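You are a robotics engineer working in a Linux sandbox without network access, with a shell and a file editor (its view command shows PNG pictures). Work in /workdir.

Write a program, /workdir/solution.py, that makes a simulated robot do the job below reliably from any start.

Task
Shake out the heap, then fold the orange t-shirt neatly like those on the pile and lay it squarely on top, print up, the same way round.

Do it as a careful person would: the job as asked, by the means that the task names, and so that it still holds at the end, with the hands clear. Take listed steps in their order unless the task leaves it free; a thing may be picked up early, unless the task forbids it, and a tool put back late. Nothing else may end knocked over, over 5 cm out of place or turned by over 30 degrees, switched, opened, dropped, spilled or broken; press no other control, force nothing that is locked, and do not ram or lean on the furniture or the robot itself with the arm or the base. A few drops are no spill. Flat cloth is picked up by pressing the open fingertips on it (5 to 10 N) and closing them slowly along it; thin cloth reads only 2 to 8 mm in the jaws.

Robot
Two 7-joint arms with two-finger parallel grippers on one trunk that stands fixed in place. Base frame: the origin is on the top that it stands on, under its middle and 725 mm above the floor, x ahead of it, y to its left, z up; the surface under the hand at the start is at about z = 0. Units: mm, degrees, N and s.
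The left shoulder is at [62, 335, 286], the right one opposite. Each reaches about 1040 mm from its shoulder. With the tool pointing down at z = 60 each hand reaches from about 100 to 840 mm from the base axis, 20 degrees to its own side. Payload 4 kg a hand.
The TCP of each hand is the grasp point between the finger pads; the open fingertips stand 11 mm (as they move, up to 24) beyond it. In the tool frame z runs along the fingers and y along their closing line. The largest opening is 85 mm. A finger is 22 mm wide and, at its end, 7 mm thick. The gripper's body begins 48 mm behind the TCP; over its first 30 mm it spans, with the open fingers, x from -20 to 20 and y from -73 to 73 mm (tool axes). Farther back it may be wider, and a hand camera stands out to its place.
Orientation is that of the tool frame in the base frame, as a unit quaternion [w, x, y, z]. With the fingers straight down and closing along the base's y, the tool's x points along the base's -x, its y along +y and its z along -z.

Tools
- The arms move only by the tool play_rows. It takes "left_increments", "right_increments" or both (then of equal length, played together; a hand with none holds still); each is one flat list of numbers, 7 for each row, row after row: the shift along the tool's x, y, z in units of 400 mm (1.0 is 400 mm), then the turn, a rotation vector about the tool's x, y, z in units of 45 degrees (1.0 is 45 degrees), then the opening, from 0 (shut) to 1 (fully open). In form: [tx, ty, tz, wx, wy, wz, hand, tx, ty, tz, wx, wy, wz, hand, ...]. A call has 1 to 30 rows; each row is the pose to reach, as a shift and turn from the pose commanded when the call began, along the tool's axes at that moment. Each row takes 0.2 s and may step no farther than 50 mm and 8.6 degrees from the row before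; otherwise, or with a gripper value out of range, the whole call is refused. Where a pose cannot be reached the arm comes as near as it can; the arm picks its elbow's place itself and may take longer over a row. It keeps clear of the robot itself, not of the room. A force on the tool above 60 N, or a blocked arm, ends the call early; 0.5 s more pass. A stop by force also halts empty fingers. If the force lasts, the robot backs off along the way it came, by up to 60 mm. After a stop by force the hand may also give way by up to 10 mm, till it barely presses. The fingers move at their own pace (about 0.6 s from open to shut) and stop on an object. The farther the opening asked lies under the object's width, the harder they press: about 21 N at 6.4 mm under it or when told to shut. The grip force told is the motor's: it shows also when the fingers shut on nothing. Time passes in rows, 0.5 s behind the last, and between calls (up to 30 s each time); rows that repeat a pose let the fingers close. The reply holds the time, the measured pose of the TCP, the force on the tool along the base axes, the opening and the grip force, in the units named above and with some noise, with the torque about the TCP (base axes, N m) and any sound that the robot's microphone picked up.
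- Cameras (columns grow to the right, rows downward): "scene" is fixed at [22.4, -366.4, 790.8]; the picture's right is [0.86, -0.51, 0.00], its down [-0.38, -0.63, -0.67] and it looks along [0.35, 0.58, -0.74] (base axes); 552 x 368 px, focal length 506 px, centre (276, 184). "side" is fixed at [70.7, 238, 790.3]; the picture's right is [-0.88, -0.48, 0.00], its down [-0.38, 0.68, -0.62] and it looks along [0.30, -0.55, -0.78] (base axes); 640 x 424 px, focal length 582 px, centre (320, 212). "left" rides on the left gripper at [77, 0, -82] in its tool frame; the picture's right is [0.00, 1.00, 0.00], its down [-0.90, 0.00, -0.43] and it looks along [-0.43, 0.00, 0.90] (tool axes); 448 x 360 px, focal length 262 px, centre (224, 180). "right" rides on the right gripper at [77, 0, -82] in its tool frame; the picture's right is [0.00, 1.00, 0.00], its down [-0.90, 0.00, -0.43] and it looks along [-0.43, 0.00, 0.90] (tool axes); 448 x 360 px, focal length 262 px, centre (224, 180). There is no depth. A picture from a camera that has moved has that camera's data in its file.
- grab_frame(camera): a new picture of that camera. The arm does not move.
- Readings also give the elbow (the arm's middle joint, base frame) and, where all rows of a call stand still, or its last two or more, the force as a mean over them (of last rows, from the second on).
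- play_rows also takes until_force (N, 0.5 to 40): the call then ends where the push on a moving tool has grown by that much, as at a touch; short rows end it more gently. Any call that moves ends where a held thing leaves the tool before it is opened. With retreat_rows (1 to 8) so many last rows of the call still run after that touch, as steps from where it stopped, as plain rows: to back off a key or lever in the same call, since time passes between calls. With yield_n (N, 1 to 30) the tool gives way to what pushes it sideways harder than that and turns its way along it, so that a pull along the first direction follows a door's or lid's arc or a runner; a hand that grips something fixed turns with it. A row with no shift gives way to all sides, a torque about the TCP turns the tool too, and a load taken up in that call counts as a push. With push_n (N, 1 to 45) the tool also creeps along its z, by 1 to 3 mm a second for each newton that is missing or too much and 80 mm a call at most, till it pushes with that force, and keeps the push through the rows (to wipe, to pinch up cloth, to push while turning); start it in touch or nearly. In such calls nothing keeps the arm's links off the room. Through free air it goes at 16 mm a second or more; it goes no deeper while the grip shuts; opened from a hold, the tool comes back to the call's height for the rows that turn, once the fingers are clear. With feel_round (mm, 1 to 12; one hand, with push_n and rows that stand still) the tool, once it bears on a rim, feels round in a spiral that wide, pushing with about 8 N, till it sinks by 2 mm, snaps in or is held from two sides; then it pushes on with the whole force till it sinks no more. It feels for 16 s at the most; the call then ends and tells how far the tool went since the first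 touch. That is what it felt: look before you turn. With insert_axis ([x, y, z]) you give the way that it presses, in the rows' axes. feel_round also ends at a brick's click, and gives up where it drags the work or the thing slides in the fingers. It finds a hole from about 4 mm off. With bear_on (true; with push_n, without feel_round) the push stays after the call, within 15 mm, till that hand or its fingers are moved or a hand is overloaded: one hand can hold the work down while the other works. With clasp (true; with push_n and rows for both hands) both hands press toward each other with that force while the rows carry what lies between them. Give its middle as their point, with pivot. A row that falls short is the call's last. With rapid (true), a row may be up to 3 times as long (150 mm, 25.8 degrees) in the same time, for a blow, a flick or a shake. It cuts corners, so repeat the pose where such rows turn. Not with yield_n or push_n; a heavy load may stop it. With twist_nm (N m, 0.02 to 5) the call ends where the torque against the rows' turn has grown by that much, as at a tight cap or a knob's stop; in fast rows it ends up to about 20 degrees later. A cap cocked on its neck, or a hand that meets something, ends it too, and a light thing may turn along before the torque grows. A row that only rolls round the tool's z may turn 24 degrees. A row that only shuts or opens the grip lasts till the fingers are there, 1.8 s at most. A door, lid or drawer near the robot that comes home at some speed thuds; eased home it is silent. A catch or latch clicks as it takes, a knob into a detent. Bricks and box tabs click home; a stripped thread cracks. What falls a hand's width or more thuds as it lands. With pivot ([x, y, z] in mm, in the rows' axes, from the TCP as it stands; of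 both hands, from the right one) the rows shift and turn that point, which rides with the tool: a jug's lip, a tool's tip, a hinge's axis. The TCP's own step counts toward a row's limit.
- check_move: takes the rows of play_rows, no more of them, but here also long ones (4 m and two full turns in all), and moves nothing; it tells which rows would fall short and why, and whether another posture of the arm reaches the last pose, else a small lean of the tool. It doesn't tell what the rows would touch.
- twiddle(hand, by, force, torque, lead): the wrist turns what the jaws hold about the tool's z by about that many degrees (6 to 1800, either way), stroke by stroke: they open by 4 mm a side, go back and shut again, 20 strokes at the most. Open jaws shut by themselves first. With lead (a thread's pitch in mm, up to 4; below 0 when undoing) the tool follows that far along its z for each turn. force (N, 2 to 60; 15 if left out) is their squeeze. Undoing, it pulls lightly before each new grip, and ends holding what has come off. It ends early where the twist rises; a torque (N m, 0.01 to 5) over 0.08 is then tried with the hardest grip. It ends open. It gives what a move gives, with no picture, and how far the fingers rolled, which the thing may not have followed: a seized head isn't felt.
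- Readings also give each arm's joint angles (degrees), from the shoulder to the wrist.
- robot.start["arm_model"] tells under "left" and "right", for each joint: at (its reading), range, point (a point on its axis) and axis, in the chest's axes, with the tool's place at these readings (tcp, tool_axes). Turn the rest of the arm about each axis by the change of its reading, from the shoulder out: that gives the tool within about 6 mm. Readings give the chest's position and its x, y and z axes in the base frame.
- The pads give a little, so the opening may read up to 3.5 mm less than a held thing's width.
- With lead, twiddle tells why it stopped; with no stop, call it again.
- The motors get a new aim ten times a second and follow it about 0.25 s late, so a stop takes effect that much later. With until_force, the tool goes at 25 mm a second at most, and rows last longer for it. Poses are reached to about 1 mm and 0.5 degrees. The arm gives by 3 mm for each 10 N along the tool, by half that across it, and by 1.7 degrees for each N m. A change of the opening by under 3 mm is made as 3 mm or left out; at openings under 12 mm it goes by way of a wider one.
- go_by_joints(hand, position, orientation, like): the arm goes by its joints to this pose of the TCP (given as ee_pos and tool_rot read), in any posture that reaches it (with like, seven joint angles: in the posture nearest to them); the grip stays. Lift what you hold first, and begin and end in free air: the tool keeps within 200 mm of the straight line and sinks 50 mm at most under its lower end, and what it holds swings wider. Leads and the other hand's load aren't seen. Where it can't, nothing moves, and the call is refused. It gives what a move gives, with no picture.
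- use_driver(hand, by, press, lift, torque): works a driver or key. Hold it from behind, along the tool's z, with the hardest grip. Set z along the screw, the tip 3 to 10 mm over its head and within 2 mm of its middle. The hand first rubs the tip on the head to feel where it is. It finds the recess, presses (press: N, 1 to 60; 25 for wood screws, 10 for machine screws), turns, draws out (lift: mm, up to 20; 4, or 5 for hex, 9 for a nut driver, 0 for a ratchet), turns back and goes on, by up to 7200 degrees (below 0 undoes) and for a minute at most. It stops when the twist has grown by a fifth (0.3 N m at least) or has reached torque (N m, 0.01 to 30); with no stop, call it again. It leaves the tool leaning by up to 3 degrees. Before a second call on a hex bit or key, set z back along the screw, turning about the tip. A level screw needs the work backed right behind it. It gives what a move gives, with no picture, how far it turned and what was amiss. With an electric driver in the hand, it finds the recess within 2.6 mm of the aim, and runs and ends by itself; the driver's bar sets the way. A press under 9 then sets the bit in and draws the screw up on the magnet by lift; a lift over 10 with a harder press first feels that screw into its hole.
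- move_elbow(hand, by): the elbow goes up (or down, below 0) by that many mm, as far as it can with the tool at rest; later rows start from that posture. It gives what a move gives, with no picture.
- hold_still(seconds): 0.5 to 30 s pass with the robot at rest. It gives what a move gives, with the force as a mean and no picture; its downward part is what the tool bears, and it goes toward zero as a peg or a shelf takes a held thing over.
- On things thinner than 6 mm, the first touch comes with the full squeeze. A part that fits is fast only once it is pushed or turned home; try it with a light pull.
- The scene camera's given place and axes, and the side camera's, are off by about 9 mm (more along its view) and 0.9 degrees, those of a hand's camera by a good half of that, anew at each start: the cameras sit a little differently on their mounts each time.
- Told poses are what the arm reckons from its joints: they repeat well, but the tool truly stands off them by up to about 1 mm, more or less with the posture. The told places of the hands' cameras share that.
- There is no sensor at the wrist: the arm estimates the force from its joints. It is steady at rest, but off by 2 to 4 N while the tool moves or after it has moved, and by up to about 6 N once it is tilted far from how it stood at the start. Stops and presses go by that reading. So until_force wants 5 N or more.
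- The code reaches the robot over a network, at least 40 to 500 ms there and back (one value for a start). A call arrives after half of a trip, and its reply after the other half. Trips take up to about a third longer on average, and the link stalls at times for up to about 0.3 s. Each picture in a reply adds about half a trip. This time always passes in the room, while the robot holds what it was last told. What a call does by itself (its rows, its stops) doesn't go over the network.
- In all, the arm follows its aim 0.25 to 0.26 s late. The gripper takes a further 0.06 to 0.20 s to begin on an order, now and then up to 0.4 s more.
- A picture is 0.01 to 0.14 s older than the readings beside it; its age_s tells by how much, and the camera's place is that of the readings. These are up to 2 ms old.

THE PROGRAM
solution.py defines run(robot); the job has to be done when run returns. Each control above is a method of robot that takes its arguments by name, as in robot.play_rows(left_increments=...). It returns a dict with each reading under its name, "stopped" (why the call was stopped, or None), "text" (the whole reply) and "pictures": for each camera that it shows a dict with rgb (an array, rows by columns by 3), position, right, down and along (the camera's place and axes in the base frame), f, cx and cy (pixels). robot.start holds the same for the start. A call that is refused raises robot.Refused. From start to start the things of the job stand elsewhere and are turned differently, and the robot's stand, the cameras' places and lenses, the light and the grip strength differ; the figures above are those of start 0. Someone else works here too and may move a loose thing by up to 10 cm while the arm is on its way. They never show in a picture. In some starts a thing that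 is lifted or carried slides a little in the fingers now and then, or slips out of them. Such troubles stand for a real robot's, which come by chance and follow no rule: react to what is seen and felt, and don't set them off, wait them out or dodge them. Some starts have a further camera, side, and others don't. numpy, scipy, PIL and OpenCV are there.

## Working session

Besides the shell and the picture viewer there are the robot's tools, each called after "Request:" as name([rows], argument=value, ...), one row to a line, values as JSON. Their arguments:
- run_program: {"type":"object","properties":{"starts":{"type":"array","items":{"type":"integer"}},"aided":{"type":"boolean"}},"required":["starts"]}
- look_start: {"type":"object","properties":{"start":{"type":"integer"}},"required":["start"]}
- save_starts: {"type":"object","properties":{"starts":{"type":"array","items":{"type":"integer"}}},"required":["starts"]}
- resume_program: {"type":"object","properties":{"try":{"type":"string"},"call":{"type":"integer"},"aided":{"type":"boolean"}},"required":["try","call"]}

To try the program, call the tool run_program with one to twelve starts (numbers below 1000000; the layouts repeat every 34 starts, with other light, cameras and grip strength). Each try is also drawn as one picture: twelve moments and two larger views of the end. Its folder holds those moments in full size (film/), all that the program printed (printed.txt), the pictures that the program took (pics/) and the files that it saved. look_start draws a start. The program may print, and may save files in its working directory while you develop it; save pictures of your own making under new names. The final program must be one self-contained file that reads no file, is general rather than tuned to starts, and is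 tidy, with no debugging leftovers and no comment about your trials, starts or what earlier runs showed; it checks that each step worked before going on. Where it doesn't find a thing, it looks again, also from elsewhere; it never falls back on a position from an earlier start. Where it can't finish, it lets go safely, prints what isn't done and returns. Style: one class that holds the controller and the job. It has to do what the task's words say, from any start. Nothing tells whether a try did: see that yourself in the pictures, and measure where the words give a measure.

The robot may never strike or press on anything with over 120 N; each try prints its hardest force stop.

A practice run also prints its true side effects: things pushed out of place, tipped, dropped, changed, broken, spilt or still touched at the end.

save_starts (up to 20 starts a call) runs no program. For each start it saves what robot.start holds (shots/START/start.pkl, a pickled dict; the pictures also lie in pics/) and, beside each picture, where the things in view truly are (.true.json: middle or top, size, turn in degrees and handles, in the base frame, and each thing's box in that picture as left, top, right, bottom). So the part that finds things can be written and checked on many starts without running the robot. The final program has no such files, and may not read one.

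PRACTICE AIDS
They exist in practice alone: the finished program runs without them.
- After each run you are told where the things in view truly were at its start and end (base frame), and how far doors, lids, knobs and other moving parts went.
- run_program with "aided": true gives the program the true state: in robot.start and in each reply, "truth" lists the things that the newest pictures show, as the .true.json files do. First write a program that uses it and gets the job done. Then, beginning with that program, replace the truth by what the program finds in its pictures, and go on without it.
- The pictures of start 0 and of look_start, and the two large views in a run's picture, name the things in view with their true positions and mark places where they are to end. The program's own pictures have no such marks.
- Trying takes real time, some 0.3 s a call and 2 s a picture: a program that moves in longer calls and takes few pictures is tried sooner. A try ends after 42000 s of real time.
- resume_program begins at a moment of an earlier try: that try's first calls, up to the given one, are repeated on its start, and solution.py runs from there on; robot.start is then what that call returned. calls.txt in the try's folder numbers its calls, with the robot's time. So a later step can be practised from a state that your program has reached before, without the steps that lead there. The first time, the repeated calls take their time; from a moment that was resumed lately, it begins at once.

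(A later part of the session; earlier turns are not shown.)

```bash
cd /workdir; sed -n 520,930p dev/main.py
```

```text
        best, margin = None, -np.inf
        for attempt in range(3 * detour, 1500):
            if attempt > 240 and attempt % 4:
                route = [{hand: q if q is ends[hand] else self.random.normal(q, (7, 6, 0, 7, 6, 7, 20))
                          for hand, q in leg.items()} for leg in best]
            else:
                route = best if attempt > 480 and len(best) < 5 else plain[attempt % len(plain)]
                for k in self.random.permutation(len(ends))[:(attempt >= 3) + (attempt % 120 >= 60)]:
                    route = self.with_stop(route, *list(ends.items())[k])
            found = self.route_margin(route)
            if found > margin:
                best, margin = route, found
            if margin > 16:
                break
        if margin < 3:
            raise RuntimeError("the arms find no clear way")
        return best

    # ---- moving

    def play(self, rows, **options):
        """Plays up to 30 poses for each hand in one call; tells whether nothing stopped it."""
        increments = {}
        for hand, poses in rows.items():
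            back = self.rotation(hand).inv()
            shift = back.apply(poses[:, :3] - self.pose(hand)[:3]) / 400
            turn = (back * Rotation.from_matrix(attitude(poses))).as_rotvec(degrees=True) / 45
            increments[hand + "_increments"] = np.c_[shift, turn, np.clip(poses[:, 6] / OPEN, 0, 1)].ravel().tolist()
            self.opening[hand] = poses[-1, 6]
        self.now = self.robot.play_rows(**increments, **options)
        return not self.now["stopped"]

    def from_here(self, ways, step, turn):
        full = np.array([[self.pose(hand), *way] for hand, way in ways.items()])
        full[:, :, 3] = np.unwrap(full[:, :, 3], period=360)
        return between(full, step, turn)[:, 1:]

    def move(self, ways, step=42, **options):
        """Takes the hands along these ways; tells whether nothing stopped them."""
        while True:
            rows = self.from_here(ways, step, 7.8)
            if not self.play(dict(zip(ways, rows[:, :30])), **options):
                return False
            if rows.shape[1] <= 30:
                return True
            ways = dict(zip(ways, rows[:, 30:]))

    def swing(self, hand, q):
        """Goes by the joints to this posture; tells whether the robot would."""
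        place, axes = self.chain(hand, q)[:2]
        turn = np.roll(Rotation.from_matrix(axes).as_quat(), 1)
        try:
            self.now = self.robot.go_by_joints(hand=hand, position=place.tolist(), orientation=turn.tolist(), like=q.tolist())
        except self.robot.Refused:
            return False
        return not self.now["stopped"]

    def glide(self, leg, openings):
        """Takes the arms straight through their joints' angles to these postures; tells whether they got there."""
        here = {hand: self.joints(hand) for hand in HANDS}
        count = 1
        for hand, q in leg.items():
            places, axes = self.chain(hand, np.linspace(here[hand], q, 25))[:2]
            turns = Rotation.from_matrix(axes[1:] @ np.swapaxes(axes[:-1], 1, 2)).magnitude()
            count = max(count, int(24 * max(norm(np.diff(places, axis=0)).max() / 40, np.degrees(turns).max() / 7.2)) + 1)
        ways = {}
        for hand, q in leg.items():
            places, axes = self.chain(hand, np.linspace(here[hand], q, count + 1))[:2]
            ways[hand] = np.array([as_pose(place, tool, openings[hand]) for place, tool in zip(places, axes)])
        tracks = {hand: np.tile(q, (count + 2, 1)) for hand, q in here.items()}
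        tracks.update({hand: np.vstack([self.track(hand, here[hand], ways[hand]), q]) for hand, q in leg.items()})
        near = all(np.abs(track[-1] - track[-2]).max() < 35 for track in tracks.values())
        if near and self.margin(tracks) > min(self.route_margin([leg]) - 3, 15):
            return self.move({hand: way[1:] for hand, way in ways.items()}, step=46)
        order = max(permutations(leg), key=lambda hands: self.route_margin([{hand: leg[hand]} for hand in hands]))
        clear = len(leg) == 1 or self.route_margin([{hand: leg[hand]} for hand in order]) > 10
        return clear and all(self.swing(hand, leg[hand]) for hand in order)

    def travel(self, plan):
        """Brings the empty hands, elbows up, to where their ways begin."""
        ends = {hand: self.solve(hand, way[0]) for hand, way in plan.items()}
        openings = {hand: way[0, 6] for hand, way in plan.items()}
        for attempt in range(4):
            if all(self.glide(leg, openings) for leg in self.route(ends, attempt > 0)):
                break
        else:
            raise RuntimeError("the arms can't get to where they are needed")
        for hand, q in ends.items():
            if (np.abs(self.joints(hand) - q) > [5, 5, 5, 5, 12, 12, 12]).any():
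                self.swing(hand, q)
        if any(self.opening[hand] != openings[hand] for hand in plan):
            self.move({hand: way[:1] for hand, way in plan.items()})

    # ---- seeing

    def views(self, hand, target, height, leans=(0, 10, 20, 32, 45)):
        """Poses from which the hand's camera looks down on the target, and their bias."""
        yaw, lean = np.array(list(product(range(0, 360, 15), leans))).T
        poses = np.c_[np.zeros((len(yaw), 3)), yaw, unit(yaw) * lean[:, None], np.full(len(yaw), OPEN)]
        axes = attitude(poses)
        ray = axes @ [-0.33, 0, 0.944]
        poses[:, :3] = target + ray * height / ray[:, 2:] - axes @ CAMERA
        effort = np.abs(self.solve(hand, poses) - self.joints(hand)).max(1)
        return poses[:, None], 0.03 * effort + 0.2 * np.abs(lean - 20)

    def look_at(self, targets, height):
        """Pictures of these points (hand -> x, y, z) from above."""
        options = {}
        for hand, target in targets.items():
            ways, bias = zip(*(self.views(hand, target, height * share) for share in (1, 0.85)))
            options[hand] = np.concatenate(ways), np.r_[bias[0], bias[1] + 3]
        self.travel(self.choose(options))
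        return [self.picture(hand) for hand in targets]

    def find_wall(self, pictures):
        """The wall's foot is the longest line at which the wooden top ends."""
        points, facing = [], []
        for picture in pictures:
            chart = flatten(picture, 0)
            wood, other = (cv2.blur((chart == kind).astype(np.float32), (13, 13)) for kind in (WOOD, OTHER))
            edge = (wood > 0.4) & (other > 0.4)
            points.append(GRID[edge])
            facing.append(bearing(np.stack(np.gradient(other - wood), -1)[edge]))
        points, facing = np.concatenate(points), np.concatenate(facing)
        best = (300, None, None)
        for angle in range(-90, 91):
            edge = points[np.abs(wrap(facing - angle)) < 20]
            far = edge @ unit(angle)
            votes = np.convolve(np.bincount((far[far > 150] // 5).astype(int), minlength=3), [1, 2, 1], "same")
            if votes.max() > best[0]:
                best = (votes.max(), angle, edge[np.abs(far - 5 * votes.argmax() - 2.5) < 12])
        _, angle, edge = best
        if angle is not None:
            self.wall = (edge.mean(0), angle - np.degrees(np.polyfit(edge @ unit(angle + 90), edge @ unit(angle), 1)[0]))

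    def survey(self):
        """Finds the wall, the heap and the pile, and charts where there is room for the shirt."""
        first = self.now["pictures"]
        pictures = [self.corrected(hand, first[hand]) for hand in HANDS]
        self.find_wall(pictures)
        if self.wall is None:
            self.find_wall(first.values())
        if self.wall is None:
            raise RuntimeError("the table's far edge isn't to be seen")
        for hand in HANDS:
            if local(self.wall, self.shoulder[hand][:2])[1] > -UPPER_ARM + 100:
                # So near to the wall, an arm can't swing past it.
                self.arm[hand]["range"][0, 0] = -SIDE[hand] * self.wall[1]
        spots = np.array([[(300, 330), (220, -150)], [(340, 20), (290, -440)], [(420, -120), (120, -600)], [(300, 300), (480, -480)],
                          [(120, 560), (-60, -560)]], float)
        spots -= over(local(self.wall, spots)[..., 1:] + 260) * unit(self.wall[1])
        looks = [dict(zip(HANDS, pair)) for pair in spots]
        for count in range(len(looks) + 2):
            if not looks:
                break
            pictures += self.look_at({hand: np.r_[spot, 0] for hand, spot in looks.pop(0).items()}, 540)
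            if count == 0:
                continue
            chart = mosaic(pictures[2:], 25)
            found = [(patch, print_on(chart, hull(patch))) for patch in patches(chart == CLOTH, 12000)]
            found.sort(key=lambda item: 0 if item[1] is None else -len(item[1]))
            if len(found) > 1 and found[0][1] is not None:
                self.find_wall(pictures)
                self.cloth = GRID[found[1][0]]
                self.chart_table(pictures + [self.study_pile(GRID[found[0][0]].mean(0))])
                self.feel_pile()
                self.study_pile(self.pile[0])
                return
            middles = [GRID[patch].mean(0) for patch, _ in found if cut_off(chart, patch)]
            looks[:0] = [{self.carrier(middle): middle} for middle in middles[:1]]
        raise RuntimeError("the heap and the pile aren't both to be seen")

    def calibrate(self, hand, middle):
        """Finds how far the hand's camera squints: seen from one spot, turned about, the cloth must keep its place."""
        toward = unit(bearing(self.shoulder[hand][:2] - middle))
        views = [self.views(hand, np.r_[middle + aside * toward, 0], 410, [19]) for aside in (40, 90, 140)]
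        ways = np.concatenate([np.concatenate([np.roll(poses, k * sense, 0) for k in range(0, 11, 2)], 1)
                               for poses, _ in views for sense in (-1, 1)])
        ways[..., 3] = np.unwrap(ways[..., 3], period=360)
        plan = self.choose({hand: (ways, np.concatenate([np.tile(bias + k, 2) for k, (_, bias) in enumerate(views)]))})
        self.travel(plan)
        pictures = [self.picture(hand)]
        self.move({hand: plan[hand][1:]})
        pictures.append(self.picture(hand))
        near = norm(GRID - pictures[0]["position"][:2]) < 320
        first, second = (near * np.select([chart == MAT, chart > MAT], [1, -1]) for chart in (flatten(p, 8) for p in pictures))
        shifts = np.array(list(product(range(-13, 14), repeat=2)))
        misfit = np.array([(np.roll(first, shift, (0, 1)) * second < 0).sum() for shift in shifts])
        shift = CELL * shifts[misfit <= misfit.min() + 0.04 * np.ptp(misfit)].mean(0)
        if misfit.min() < 0.4 * misfit.mean():
            effects = [np.array([p["right"][:2], p["down"][:2]]).T * p["position"][2] / p["f"] for p in pictures]
            self.squint[hand] += np.linalg.lstsq(effects[1] - effects[0], shift, rcond=0.1)[0]

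    def carrier(self, point):
        return min(HANDS, key=lambda hand: norm(point - self.shoulder[hand][:2]))

    def study_pile(self, near):
        """Measures the pile's place and size from straight above; gives the picture."""
        for attempt in range(4):
            picture, = self.look_at({self.carrier(near): np.r_[near, self.pile_height]}, 370 + 40 * attempt)
            seen = printed_patch(picture, self.pile_height, near)
            if seen is None:
                continue
            points, printed = seen
            centre, size, angle = cv2.minAreaRect(points.astype(np.float32))
            heading = angle + 90 * (size[1] > size[0])
            heading += 180 * ((printed.mean(0) - centre) @ unit(heading) > 0)
            if norm(near - centre) < 50 and len(points) * CELL ** 2 > 0.88 * np.prod(size):
                self.pile, self.pile_size, self.pile_print = (np.array(centre), heading), np.sort(size) + PILE_RIM, printed
                return picture
            near = np.array(centre)
        raise RuntimeError("the pile can't be made out")

    def feel_pile(self):
        """Measures the pile's height with a light touch."""
        hand = self.carrier(self.pile[0])
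        spots = world(self.pile, list(product((-45, 0, 45), (-60, 0, 50))))
        ways = np.array([[np.r_[spot, height, yaw, pitch * unit(yaw), AJAR] for height in (160, 100, 12)]
                         for spot in spots for yaw in range(0, 360, 30) for pitch in (-22, 0, 22)])
        ways = drawn_back(ways, FINGERTIP)
        effort = np.abs(self.solve(hand, ways[:, 0]) - self.joints(hand)).max(1)
        plan = self.choose({hand: (ways, 0.03 * effort + 0.2 * norm(ways[:, 0, 4:6]) + 0.02 * norm(ways[:, 0, :2] - self.pile[0]))})
        self.travel(plan)
        self.move({hand: plan[hand][1:2]})
        if self.move({hand: plan[hand][2:]}, step=3, until_force=6):
            raise RuntimeError("the pile isn't where it was seen")
        self.pile_height = drawn_back(self.pose(hand), -FINGERTIP)[2] + 2 - 11 * abs(self.rotation(hand).as_matrix()[2, 0])
        self.move({hand: plan[hand][:1]})

    def off_pile(self, points):
        return norm(over(np.abs(local(self.pile, points)) - self.pile_size / 2))

    def chart_table(self, pictures):
        """Charts the free top: the mat, the bare wood between it and the wall, and where the heap lies."""
        charts = np.array([flatten(picture, 0) for picture in pictures])
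        green = GRID[patches((charts == MAT).any(0), 0)[0]]
        corners = local(self.wall, green)
        hull = cv2.convexHull(np.round((world(self.wall, np.r_[corners, corners * [1, 0]]) - GRID[0, 0]) / CELL).astype(np.int32))
        table = cv2.fillConvexPoly(np.zeros(GRID.shape[:2], np.uint8), hull[..., ::-1].copy(), 1) > 0
        strip = local(self.wall, GRID)[..., 1] > np.percentile(corners[:, 1], 98) - 10
        free = np.isin(charts, (MAT, CLOTH)).any(0) | (charts == WOOD).any(0) & strip
        free = ndimage.binary_closing(free, np.ones((3, 3)), iterations=4) & (self.off_pile(GRID) > 20) & table
        self.space = CELL * (ndimage.distance_transform_edt(free) - ndimage.distance_transform_edt(~free))
        self.things = CELL * ndimage.distance_transform_edt(free | ~ndimage.binary_erosion(table, iterations=8))
        self.sill = SILL_FROM_END - np.percentile(corners[:, 0], 99.8)
        self.mat = table & ~strip & (self.off_pile(GRID) > 50)

    def see_shirt(self, expected, height=6):
        """Looks at where the shirt should lie and takes its outline; looks again if it isn't all in view."""
        for attempt in range(4):
            middle = expected.mean(0)
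            shift = np.array([0, 130.0])
            targets = {hand: np.r_[middle + SIDE[hand] * shift, 0] for hand in HANDS}
            pictures = self.look_at(targets, 470 + 30 * attempt)
            chart = mosaic(pictures, height)
            found = patches(((chart == CLOTH) | (chart == WOOD) & self.mat) & (self.off_pile(GRID) > 15), 12000)
            if found:
                patch = min(found, key=lambda part: norm(GRID[part].mean(0) - middle))
                expected = self.cloth = GRID[patch]
                self.print_up = print_on(chart, patch) is not None
                foreign = np.all([flatten(picture, height) == OTHER for picture in pictures], 0) & ~patch
                foreign = np.any([self.off_pile(GRID) < 20] + patches(foreign, 1500), 0)
                self.clutter = CELL * ndimage.distance_transform_edt(~foreign)
                if not cut_off(chart, patch):
                    return
        raise RuntimeError("the shirt isn't to be seen")

    def find_hem(self):
        """The frame of a straight edge as long as a hem, with two square corners, and its half length; or None."""
        width = self.pile_size[0]
        best = (0.86, None)
        for heading in range(0, 360, 2):
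            x, y = local((np.zeros(2), heading), self.cloth).T
            edge = np.percentile(y, 0.5)
            near = y < edge + 0.7 * width
            low, high = np.percentile(x[near], (1, 99))
            fill = near.sum() * CELL ** 2 / ((high - low) * 0.7 * width) - 0.05 * abs(high - low - 1.66 * width) / width
            if 1.4 * width < high - low < 1.9 * width and fill > best[0]:
                best = (fill, ((world((0, heading), [(low + high) / 2, edge]), heading), (high - low) / 1.96))
        return best[1]

    def sections(self, frame, levels):
        """Where the shirt begins and ends in x at these values of y."""
        x, y = local(frame, self.cloth).T
        cuts = [x[np.abs(y - level) < 5] for level in levels]
        return np.array([(cut.min(), cut.max()) if len(cut) else (0, 0) for cut in cuts])

    def ends(self, frame, places):
        """Where the shirt begins and where it ends in y at these values of x."""
        x, y = local(frame, self.cloth).T
        cuts = [y[np.abs(x - at) < 4] for at in places]
        return np.array([(cut.min(initial=100), cut.max(initial=0)) for cut in cuts]).T

    def collar_middle(self, frame):
        """The point halfway between the collar's two tips, which stand out above the shoulders."""
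        middles, half = np.arange(-45, 46, CELL), 0.28 * self.pile_size[0]
        heights = (self.ends(frame, middles - half)[1] + self.ends(frame, middles + half)[1]) / 2
        return middles[heights > heights.max() - 1.5].mean(), heights.max()

    def collar_shows(self, frame):
        middle, height = self.collar_middle(frame)
        left, neck, right = self.ends(frame, middle + self.pile_size[0] * np.array([-0.45, 0, 0.45]))[1]
        return abs(middle) < 15 and min(height - neck, height - (left + right) / 2) > 4

    def align(self, frame, folded=False):
        """The frame set on the middle line of the shirt as it lies, and the shirt's length."""
        y = local(frame, self.cloth)[:, 1]
        levels = y.min() + np.ptp(y) * np.linspace(0.12, 0.8 if folded else 0.5, 8)
        middles = list(zip(self.sections(frame, levels).mean(1), levels)) + ([] if folded else [self.collar_middle(frame)] * 4)
        slope, offset = np.polyfit(*np.transpose(middles)[::-1], 1)
        frame = (world(frame, [offset, 0]), frame[1] - np.degrees(np.arctan(slope)))
        frame = (world(frame, [0, np.median(self.ends(frame, (-60, -30, 30, 60))[0])]), frame[1])
        return frame, np.percentile(local(frame, self.cloth)[:, 1], 99.95)

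    def lies_flat(self, frame, length, slack):
        """Tells whether the shirt has its full length and width, and a straight hem."""
        cuts = self.sections(frame, length * np.array([0.1, 0.2, 0.3, 0.4, 0.47, 0.72, 0.79])) / self.pile_size[0]
        hem = self.ends(frame, self.pile_size[0] * np.linspace(-0.65, 0.65, 7))[0]
        wide = np.abs(cuts).min() > 0.74 - slack / 400 and np.abs(cuts[:5]).max() < 0.95 + slack / 200
        straight = np.ptp(hem - np.linspace(hem[0], hem[-1], 7)) < 20 + slack / 2 and abs(hem[0] - hem[-1]) < 34 + slack
        return wide and straight and length > 1.78 * self.pile_size[1] - slack

    def is_oblong(self):
        """Tells whether the shirt fills a rectangle about as wide as the pile."""
        size = np.sort(cv2.minAreaRect(self.cloth.astype(np.float32))[1]) + CELL
        return 0.8 < size[0] / self.pile_size[0] < 1.22 and len(self.cloth) * CELL ** 2 > 0.8 * size.prod()

    # ---- the paths of the fingertips

    @staticmethod
    def laid_out(frame, rows):
        """Rows of a path, given in a frame, in the base frame; what they leave out at the end is zero."""
        rows = np.array([np.r_[row, np.zeros(7 - len(row))] for row in rows])
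        rows[:, :2], rows[:, 3] = world(frame, rows[:, :2]), rows[:, 3] + frame[1]
        return rows

    @staticmethod
    def edge_grip(edge, inset, tip):
        """The first row of a path that pinches an edge from behind, with the outer finger just off the cloth."""
        return edge[0], edge[1] + inset / 2 - 8, 9 + (inset / 2 + 12) * np.sin(np.radians(tip)), 0, 0, inset + 10, tip

    @staticmethod
    def joined(pick, lay):
        """One path of two, with the least turn between them."""
        lay[:, 3] = pick[-1, 3] + wrap(lay[:, 3] - pick[-1, 3])
        return np.r_[pick, lay]

    def shake_paths(self, tips, inset, hang, frame):
        """Two tips of the cloth (left, right) are lifted and drawn apart; the hem comes down on the frame's origin."""
        heap = (tips.mean(0), bearing(tips[0] - tips[1]) + 90)
        near, far = min(norm(tips[0] - tips[1]) / 2 - inset, CUFF_SPAN / 2), CUFF_SPAN / 2
        paths = []
        for side in (1, -1):
            x = side * (norm(tips[0] - tips[1]) / 2 - inset)
            pick = self.laid_out(heap, [(x, 0, 9, 0, 0, 44), (x, 0, 120, 0, 0.4)])
            paths.append(self.joined(pick, self.laid_out(frame, [
                (side * near, 70, 410, 0, 1), (side * far, 70, 410, 0, 1), (side * far, -20 - CUFF_DRAG, hang, 0, 1),
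                (side * far, 0.4 * hang - CUFF_DRAG / 2, 0.58 * hang, 0, 1.5), (side * far, hang - 10, 10, 0, 2)])))
        return paths

    def relay_paths(self, hem, edges, inset, frame, flip):
        """The hem is lifted at two edges (x, y); the shirt is laid on the frame, its collar first."""
        length = PATTERN[-1, 1] * self.pile_size[1]
        top, turn = length + HEM_DRAG, 180 * flip
        rows = [(top - 25, length + 10, 1), (top - 5, length - 25, 1), ((top + 20) / 2, length / 2 - 10, 1.4), (inset, 7, 2)]
        if not flip:
            rows = [(top - 70 - DIP, length + 10, 1), (top - 55 - DIP, length - 25, 1), (top - 50, length - 20 - DIP, 1)] + rows
        paths = []
        for edge, side in zip(edges, (1, -1) if flip else (-1, 1)):
            x = side * norm(edges[0] - edges[1]) / 2
            pick = self.laid_out(hem, [self.edge_grip(edge, inset, EDGE_TIP), (edge[0], edge[1] + 50, 130, 0, 0.4)])
            paths.append(self.joined(pick, self.laid_out(frame, [(x, y, z, turn, stage) for y, z, stage in rows])))
        return paths

    def fold_path(self, start, end, inset, tip, landing, steps):
        """An edge of the cloth is carried in an arc from one place to another."""
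        line = ((start + end) / 2, bearing(end - start))
        reach, u = norm(end - start) / 2 - inset, np.linspace(0, 1, steps + 1)[1:]
        along = reach * (u - 0.5 - np.cos(np.pi * u) / 2) + OVERSHOOT * u
        height = 6 + (landing - 6) * u + FOLD_LIFT * reach * over(np.sin(np.pi * u)) ** 0.8
        grip = self.edge_grip(local(line, start), inset, tip)
        return self.laid_out(line, [grip] + [(0, y, z, 0, 2 * t) for y, z, t in zip(along, height, u)])

    def carry_paths(self, end, grips, length, hold):
        """The folded shirt is lifted at one end, turned over and laid on the pile, the other end first."""
        hang, top, level = length - grips[:, 1].mean() - hold.inset / 2, length + hold.drag, self.pile_height
        goal = (self.pile[0] + length / 2 * unit(self.pile[1] - hold.end), end[1] + wrap(self.pile[1] - hold.end - end[1]))
        pivot = self.shoulder[self.carrier(self.pile[0])][:2]
        shares = np.arange(4) / 4
        frames = list(zip(swung(pivot, world(end, (0, 0.8 * hang)), world(goal, (0, -top)), shares), end[1] + shares * (goal[1] - end[1])))
        paths = []
        for grip in grips:
            x, last = grip[0] + np.sign(grip[0]) * CARRY_TAUT, grip[1] + hold.inset / 2
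            pick = self.laid_out(end, [self.edge_grip(grip, hold.inset, hold.tip), (x, 0.3 * hang, 0.5 * hang, 0, 0.25)])
            swing = [self.laid_out(frame, [(x, 0, hang + level + 30, 0, 0.6 + 0.1 * k)]) for k, frame in enumerate(frames)]
            lay = self.laid_out(goal, [(x, -y, z + level, 0, stage) for y, z, stage in (
                (top, hang + 15, 1), (top - 10, hang - 8, 1), (top - 0.45 * (top - last), 0.6 * hang, 1.4),
                (last + 0.17 * hang, 0.28 * hang, 1.85), (last, CARRY_LANDING, 2))])
            paths.append(np.concatenate([pick, *swing, lay]))
        return paths

    # ---- where to fold

    def pattern(self):
        """Points round the flat shirt and within it, in its own frame."""
        rim = np.concatenate([np.linspace(a, b, 8, endpoint=False) for a, b in zip(PATTERN, PATTERN[1:])])
        half = np.r_[rim, list(product((0.18, 0.53), (0.3, 0.6, 0.9, 1.2, 1.5)))] * self.pile_size
        return np.r_[half, half * [-1, 1]]

    def side_line(self, frame, side, widths):
        """The frame whose x axis is a side fold, heading for the shirt's middle."""
```

```bash
cd /workdir; sed -n 930,1320p dev/main.py
```

```text
        """The frame whose x axis is a side fold, heading for the shirt's middle."""
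        ends = np.c_[np.multiply(widths, side / 2), (0, 1.8)] * self.pile_size
        return world(frame, ends[0]), frame[1] + bearing(ends[1] - ends[0]) + 90 * (side - 1)

    def relay_cost(self, hem, frame, flip=False, edges=None):
        edges = np.array([(-0.74, 0), (0.74, 0)]) * self.pile_size if edges is None else edges
        return dear(self.share(self.relay_paths(hem, edges, INSET, frame, flip), HANGING, True)[1])

    def try_holds(self):
        """Finds the ways to hold the folded shirt by which the arms can lay it on the pile."""
        for hold in HOLDS:
            grips = np.array([(1, 0), (-1, 0)]) * (np.c_[list(hold.margins)] - hold.widths[1] * self.pile_size[0] / 2)
            paths = self.carry_paths((self.pile[0], self.pile[1] - hold.end), grips, self.pile_size[1], hold)
            if len(self.usable_holds) < 2 and self.share([path[-5:] for path in paths], CARRYING)[1] < 12:
                self.usable_holds.append(hold)
        self.usable_holds.append(ONE_HANDED)

    def plan_carry(self, frame, cloth, rough=False):
        """The best way to carry the folded shirt to the pile: the cost, want of margin, ways, edges to pinch and hold."""
        middle = world(frame, np.percentile(local(frame, cloth), (2, 98), axis=0).mean(0))
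        best = (np.inf,)
        for hold in self.usable_holds:
            extra = hold.cost - self.usable_holds[0].cost
            if extra >= best[0]:
                break
            outward = unit(frame[1] + hold.end)
            reach = np.percentile((cloth - middle) @ outward, 99.5)
            end = (middle + reach * outward, frame[1] + hold.end + 180)
            x, y = local(end, cloth).T
            grips = corners(end, cloth, hold.margins) if hold.margins else np.array([(0, y[np.abs(x) < 6].min())])
            _, want, plan, hands = self.share(self.carry_paths(end, grips, 2 * reach, hold), CARRYING if hold.margins else BALANCING, rough)
            edges = {hand: (world(end, grip), -outward) for hand, grip in zip(hands, grips)}
            best = min(best, (dear(want) + extra, want, plan, edges, hold), key=lambda item: item[0])
        return best

    def packet(self, frame):
        """Points of the folded shirt as it will lie, if it lies flat on this frame."""
        points = np.array(list(product(np.linspace(-0.47, 0.47, 30), np.linspace(0.87, 1.85, 30))))
        return world(frame, points * self.pile_size)

    def folding_costs(self, frame):
        """Step by step, what it costs the arms to lay a shirt on this frame, to fold it and to stack it."""
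        (hem, _), (sleeve, level), (_, length) = PATTERN[[1, 4, -1]] * self.pile_size
        width = 0.94 * self.pile_size[0]
        grips = np.array([(-1, 0), (1, 0)]) * (width / 2 - 10)
        yield self.plan_carry(frame, self.packet(frame), True)[0]
        folds = [[((side * x, y), (side * (width - x), y)) for x, y in ((hem, 25), (sleeve, level))] for side in (-1, 1)]
        for moves in folds + [zip(grips, grips + [0, length - 20])]:
            yield dear(self.share([self.fold_path(*world(frame, move), INSET, 5, 15, 2) for move in moves], FOLDING, True)[1])
        yield self.relay_cost(frame, frame)

    def laying_outline(self):
        """The room that the shirt takes while it is laid flat, and the fingers beside it while it is folded."""
        outline = self.pattern()
        collar, hem = outline[:, 1] > 1.6 * self.pile_size[1], (outline[:, 1] == 0) & (np.abs(outline[:, 0]) < 0.55 * self.pile_size[0])
        sides = outline[(np.abs(outline[:, 0]) > 0.8 * self.pile_size[0]) & (outline[:, 1] < 45)]
        return np.r_[outline, outline[collar] + [0, HEM_DRAG / 2], outline[hem] - [0, 24], sides + np.sign(sides) * [22, 0]]

    def choose_place(self, headings, outline, costs):
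        """The frame on which this outline has room and the arms' costs (a generator for a frame) are least."""
        middle = outline.mean(0)

        def crowding(centres, heading):
            points = centres[:, None] + world((0, heading), outline - middle)
            room = np.minimum(lookup(self.space, points).min(1), -local(self.wall, points)[..., 1].max(1) - 20)
            return dear(over(12 - room) * 0.7) + 0.12 * over(45 - room) + 0.01 * norm(centres - [400, -40])

        def frame_at(centre, heading):
            return centre - world((0, heading), middle), heading

        def attempt(centre, heading):
            limit = tried[min(3, len(tried) - 1)][0] if len(tried) > 3 else np.inf
            total = crowding(centre[None], heading)[0]
            steps = costs(frame_at(centre, heading))
            while total < limit:
                cost = next(steps, None)
                if cost is None:
                    tried.append((total, centre, heading))
                    tried.sort(key=lambda item: item[0])
                    return
                total += cost

        centres = np.array(list(product(range(130, 660, 15), range(-450, 400, 15))), float)
        seeds, tried = [], []
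        for heading in headings:
            prior = crowding(centres, heading)
            for _ in range(3):
                k = prior.argmin()
                seeds.append((prior[k], centres[k], heading))
                prior[norm(centres - centres[k]) < 70] = np.inf
        seeds.sort(key=lambda seed: seed[0])
        for k in range(len(seeds) + 240):
            if k < len(seeds):
                attempt(*seeds[k][1:])
            else:
                hopeful = [seed for seed in seeds if seed[0] < tried[0][0] - 5]
                pool = (hopeful or tried[:4], tried[:4], hopeful or tried[:1], tried[:1])[k % 4]
                _, centre, heading = pool[self.random.integers(len(pool))]
                attempt(centre + self.random.normal(0, 14, 2), heading + self.random.normal(0, 6))
            if tried[0][0] < 3 + 0.05 * k:
                break
        return frame_at(*tried[0][1:])

    # ---- handling the cloth

    def edge_is_there(self, hand, edge, inward, slack):
        chart = flatten(self.picture(hand), 6)
        inner, outer = (edge + inward * depth + np.array(list(product((-3, 0, 3), repeat=2))) for depth in (18, -slack))
        bare = (lookup(chart, inner) == MAT) | (lookup(chart, inner) == WOOD) & ~lookup(self.mat, inner)
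        covered = np.isin(lookup(chart, outer), (CLOTH, WOOD)) & lookup(self.mat, outer)
        return bare.mean() < 0.5 and (not slack or covered.mean() < 0.5)

    def nip(self, edges, slide):
        """Presses the fingertips on the cloth and shuts them; if the hand slides, its inner finger stays in place."""
        shut, rows = np.array([0, 0, 0, 0, 0.2, 0.4, 0.6, 0.8, 1, 1, 1]), {}
        for hand, (_, inward) in edges.items():
            rows[hand] = np.tile(self.pose(hand), (len(shut), 1))
            rows[hand][:, :2] += shut[:, None] * inward * (self.opening[hand] / 2 if slide else 4)
            rows[hand][:, 6] *= (1 - shut) * (self.opening[hand] * (1 - shut) > 12)
        return self.play(rows, push_n=PRESS)

    @staticmethod
    def deepen(way, inward, flip):
        """Changes a way, so that both fingertips come down on the cloth and its edge still lands in the same place."""
        closing = attitude(way[2:])[:, :2, 1]
        closing *= np.sign(closing[0] @ inward) * (-1 if flip else 1)
        way[3:, :2] += 18 * np.linspace(0, 1.2, len(closing)).clip(0, 1)[1:, None] * closing[1:]
        way[:3, :2] += 18 * inward
        way[:3, 4:6] -= (way[2, 4:6] @ inward) * inward
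        way[:3, 6] = 36

    def pinch(self, plan, want, edges, check, slack=28, slide=True, flip=True):
        """Pinches the cloth at these edges (hand -> point, way in); tells whether all hands hold it, else they let go."""
        if want > CLEARANCE + 5:
            raise RuntimeError("the cloth lies out of the arms' reach")
        for hand, (edge, inward) in edges.items():
            if slide and lookup(self.clutter, edge - 12 * inward) < 14:
                self.deepen(plan[hand], inward, flip)
        try:
            self.travel(plan)
        except RuntimeError:
            self.good_tilts.clear()
            return False
        arrived = self.move({hand: plan[hand][1:2] for hand in edges})
        if arrived and (not check or all(self.edge_is_there(hand, *edges[hand], slack) for hand in edges)):
            if self.move({hand: [drawn_back(plan[hand][2], by) for by in (22, 8, 0)] for hand in edges}) and self.nip(edges, slide):
                missed = {hand: edge for hand, edge in edges.items() if self.now[hand + "_grip_width"] < 1.35}
                if (not missed or self.nip_deeper(plan, missed, flip)) and self.holds(edges):
                    return True
        self.let_go(edges)
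        return False

    def nip_deeper(self, plan, edges, flip):
        """Pinches once more, farther in."""
        ways = {}
        for hand, (_, inward) in edges.items():
            self.deepen(plan[hand], inward, flip)
            ways[hand] = [drawn_back(self.pose(hand), 25)] + [drawn_back(plan[hand][2], by) for by in (25, 25, 8, 0)]
        return self.move(ways) and self.nip(edges, False)

    def let_go(self, hands):
        """Opens the fingers and draws the hands back and up."""
        ways = {}
        for hand in hands:
            here = np.r_[self.pose(hand)[:6], max(self.opening[hand], AJAR)]
            ways[hand] = [here, drawn_back(here, 40), drawn_back(here, 40) + RAISED]
        self.move(ways)

    def lay(self, ways, first=3, turn_back=False):
        """Carries the cloth along these ways and lets it go; tells whether nothing slipped or stopped the hands.

        After a slip they go on, unless they are to turn back; after any other stop they go back the way they came.
        """
        done = self.move({hand: way[first:-2] for hand, way in ways.items()}, 34)
        if not done:
            reached = 2 + sum(norm(way[2:-2, :3] - self.pose(hand)[:3]) for hand, way in ways.items()).argmin()
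            onward = "left the tool" in self.now["stopped"] and not turn_back
            rest = {hand: way[min(reached + 1, len(way) - 3):-2] if onward else np.array(way[max(reached - 1, 2):1:-1])
                    for hand, way in ways.items()}
            for way in rest.values():
                way[:, 6] = 0
                way[-1, 2] += 6
            self.move(rest, 34)
        done = done and self.holds(ways)
        self.let_go(ways)
        return done

    def shake(self, heading):
        swing = np.r_[45 * unit(heading), 20, 0, 0, 0, 0]
        beats = np.array([0, 1, 1, -1, -1, 1, 1, -1, -1, 0])[:, None]
        self.play({hand: self.pose(hand) + beats * swing for hand in HANDS}, rapid=True)

    # ---- the job

    def shake_out(self, place, attempt, frame=None):
        """Lifts the cloth by its sleeves (if it has no frame, by two far tips), shakes it and lays it out."""
        rim = cv2.convexHull(self.cloth.astype(np.float32))[:, 0].astype(float)
        if frame is not None:
            ends = rim[(local(frame, rim) @ [[-1, 1], [0.1, 0.1]]).argmax(0)]
        elif len(self.cloth) * CELL ** 2 < 1.3 * self.pile_size.prod() or attempt % 3 == 2:
            ends = rim[list(np.unravel_index(norm(rim[:, None] - rim).argmax(), (len(rim),) * 2))]
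        else:
            tips = cv2.approxPolyDP(rim.astype(np.float32), 22, True)[:, 0].astype(float)
            ends = np.roll(tips, 1 - norm(tips - np.roll(tips, 1, 0)).argmax(), 0)[:2]
        ends = ends[np.argsort(local(self.wall, ends)[:, 0])]
        line = unit(bearing(ends[0] - ends[1]))
        tips = []
        for end, outward in zip(ends, (line, -line)):
            tip = self.cloth[((self.cloth - end) @ outward > -30) & (norm(self.cloth - end) < 55)].mean(0)
            tips.append(tip + outward * ((end - tip) @ outward))
        tips, inset, hang = np.array(tips), CUFF_INSET + 5 * (attempt % 3), 285 if frame is None else 335

        def costs(frame):
            yield dear(self.share(self.shake_paths(tips, inset, hang, frame), HANGING, True)[1])
            yield min(self.relay_cost(frame, place), self.relay_cost(frame, frame) + 15)

        outline = self.pattern()[self.pattern()[:, 1] < 1.3 * self.pile_size[1]]
        outline[outline[:, 1] == 0, 1] -= CUFF_DRAG / 2
        frame = self.choose_place(range(105, 256, 15), outline, costs)
        _, want, plan, hands = self.share(self.shake_paths(tips, inset, hang, frame), HANGING)
        if not self.pinch(plan, want, dict(zip(hands, zip(tips, (-line, line)))), attempt < 3, slack=0, slide=False):
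            self.see_shirt(self.cloth, 10)
            return False
        self.move({hand: way[3:5] for hand, way in plan.items()})
        self.move({hand: way[5:6] for hand, way in plan.items()}, step=12, until_force=7)
        held = self.holds(HANDS)
        for hand, way in plan.items():
            way[6:, :2] += self.pose(hand)[:2] - way[5, :2]
        self.shake(frame[1])
        self.lay(plan, 6)
        for hand in HANDS:
            if not self.squint[hand].any():
                self.calibrate(hand, world(frame, outline).mean(0))
        self.see_shirt(world(frame, outline))
        return held

    def relay(self, hem, half, place, attempt):
        """Lifts the shirt by its hem and lays it flat on its front; tells whether it could be brought to this place."""
        x, y = local(hem, self.cloth).T
        edges = np.array([(at, y[np.abs(x - at) < 11].min()) for at in (22 - half, half - 22)])
        inset, flip, frame = INSET + 2 + 4 * (attempt % 3), self.print_up, place

        def costs(stop):
            yield self.relay_cost(hem, stop, flip, edges)
            yield self.relay_cost(stop, place)

        if min(self.relay_cost(hem, place, flip, edges) for _ in range(3)) > dear(18):
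            frame = self.choose_place(range(0, 360, 15), self.laying_outline(), costs)
        _, want, plan, hands = self.share(self.relay_paths(hem, edges, inset, frame, flip), HANGING)
        if not self.pinch(plan, want, {hand: (world(hem, edge), unit(hem[1])) for hand, edge in zip(hands, edges)}, attempt < 5, flip=flip):
            self.see_shirt(self.cloth)
            return False
        self.lay(plan)
        self.see_shirt(world(frame, self.pattern()))
        return frame is place

    def spread(self, place):
        """Shakes the shirt out and lays it flat on its front at this place; gives its frame and length."""
        self.see_shirt(self.cloth, 10)
        shaken = laid = False
        for attempt in range(9):
            hem = self.find_hem() if shaken else None
            if hem is None:
                shaken, laid = self.shake_out(place, attempt) or shaken, False
                continue
            frame, length = self.align(hem[0])
            if laid and not self.print_up and self.collar_shows(frame):
                if self.lies_flat(frame, length, 3 * attempt):
                    return frame, length
                self.shake_out(place, attempt, frame)
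                laid = False
            else:
                laid = self.relay(*hem, place, attempt)
        raise RuntimeError("the shirt doesn't come to lie flat")

    def overhang(self, line, bands):
        """In each band along a fold line, the farthest edge (x, y) of the cloth that is still behind it."""
        x, y = local(line, self.cloth).T
        edges = []
        for low, high in np.sort(bands):
            band = (x > low) & (x < high)
            if band.any() and y[band].min() < -30:
                edges.append((x[band & (y < y[band].min() + 8)].mean(), y[band].min()))
        return edges

    def turn_over(self, choices, inset, tip, landing, attempt):
        """Carries edges of the cloth over by the first choice of moves (start, end) that is within reach."""
        best = (np.inf,)
        for moves in choices:
            paths = [self.fold_path(start, end, inset + 3 * attempt, tip, landing, 6) for start, end in moves]
            best = min(best, (*self.share(paths, FOLDING)[1:], moves, paths), key=lambda item: item[0])
            if best[0] < 10:
                break
        want, plan, hands, moves, paths = best
        edges = {hand: (move[0], unit(path[0, 3])) for hand, move, path in zip(hands, moves, paths)}
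        if self.pinch(plan, want, edges, attempt < 2, slack=40):
            self.lay({hand: plan[hand] for hand in hands})
        self.see_shirt(self.cloth, 0.6 * landing)

    def fold_side(self, frame, length, side, widths):
        """Folds one side in, held at the hem and the sleeve; tells whether nothing is left beyond the fold."""
        line, hem = self.side_line(frame, side, widths), min(self.ends(frame, [0.72 * side * self.pile_size[0]])[0, 0], 25)
        bands = [side * np.array([(hem + low, hem + low + 22), (0.55 * length, high * length)])
                 for low, high in ((10, 0.9), (10, 0.72), (36, 0.66))]
        for attempt in range(4):
            if not self.overhang(line, bands[0]):
                break
            choices = [[world(line, [(x, y), (x, -y)]) for x, y in self.overhang(line, band)] for band in bands]
            self.turn_over(filter(None, choices), INSET, EDGE_TIP, 10, attempt)
        return not self.overhang(line, bands[0])

    def fold_up(self, frame):
        """Folds the hem up to the shoulders; tells whether it stays there."""
        for attempt in range(5):
            y = local(frame, self.cloth)[:, 1]
            if np.ptp(y) < self.pile_size[1] + 50 or attempt == 4:
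                return np.ptp(y) < self.pile_size[1] + 50
            starts = corners(frame, self.cloth, 8)
            ends = np.c_[starts[:, 0] - starts[:, 0].mean(), [y.max() - HEM_SHORT] * 2]
            self.turn_over([list(zip(world(frame, starts), world(frame, ends)))], HALF_INSET, HALF_TIP, 20, attempt)

    def stack(self, frame):
        """Lays the folded shirt on the pile; tells whether it got there, or came undone."""
        for attempt in range(4):
            if not self.is_oblong() or abs(np.ptp(local(frame, self.cloth)[:, 1]) - self.pile_size[1]) > 40:
                return False
            self.study_pile(self.pile[0])
            _, want, plan, edges, _ = self.plan_carry(frame, self.cloth)
            if self.pinch(plan, want, edges, attempt < 2, slack=50) and self.lay({hand: plan[hand] for hand in edges}, turn_back=True):
                return True
            self.see_shirt(self.cloth, 12)
        return False

    def lies_neatly(self):
        """Tells whether the shirt lies on the pile, within its edges, with the print where the pile's is."""
        for height in (380, 450):
            picture, = self.look_at({self.carrier(self.pile[0]): np.r_[self.pile[0], self.pile_height]}, height)
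            seen = printed_patch(picture, self.pile_height + 15, self.pile[0])
            if seen is not None:
                points, printed = seen
                aside, along = np.abs(local(self.pile, printed).mean(0) - local(self.pile, self.pile_print).mean(0))
                turn = np.abs(wrap(2 * (axis_of(printed) - axis_of(self.pile_print)))) / 2
                if self.off_pile(points).max() < 30 and aside < 25 and along < 45 and turn < 15 and len(printed) > 0.75 * len(self.pile_print):
                    return True
        return False

    def take_back(self, place):
        """Lifts a shirt that lies badly off the pile and lets it down on the free place."""
        hand, middle = self.carrier(self.pile[0]), world(place, self.pattern()).mean(0)
        pivot = self.shoulder[hand][:2]
        for spot in world(self.pile, [(0, 20), (0, -50), (45, 70), (-45, 70)]):
            arc = swung(pivot, spot, middle, np.linspace(0, 1, 5))
            rows = [(*spot, self.pile_height + 25, 0, 0, 50)] + [(*point, 450, 0, 1) for point in arc] + [(*middle, 40, 0, 2)]
            path = self.laid_out((np.zeros(2), 90), rows)
            path[:, 3] = np.unwrap(bearing(path[:, :2] - pivot), period=360) + 90
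            _, want, plan = self.fit({hand: path}, HANGING, 8)
            if self.pinch(plan, want, {hand: (spot, np.zeros(2))}, False, slide=False):
                self.lay({hand: plan[hand]})
                self.cloth = world(place, self.pattern())
                return
        raise RuntimeError("it lies badly there and can't be taken off again")

    def work(self):
        self.survey()
        self.try_holds()
        place = self.choose_place(self.pile[1] + np.arange(90, 271, 15), self.laying_outline(), self.folding_costs)
        for attempt in range(3):
            frame, length = self.spread(place)
            hold = self.plan_carry(frame, self.packet(frame))[-1]
            if all(self.fold_side(frame, length, side, hold.widths) for side in (-1, 1)) and self.is_oblong():
                frame, _ = self.align(frame, folded=True)
                if self.fold_up(frame) and self.stack(frame):
                    if self.lies_neatly():
                        return
                    if attempt < 2:
                        self.take_back(place)
        raise RuntimeError("its folds don't stay")

    def run(self):
        try:
            self.work()
        except (RuntimeError, self.robot.Refused) as trouble:
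            print("Not done: the shirt isn't neatly on the pile, because", trouble)
            shut = [hand for hand in HANDS if self.opening[hand] < AJAR]
            if shut:
                self.let_go(shut)


def run(robot):
    ShirtFolder(robot).run()
```

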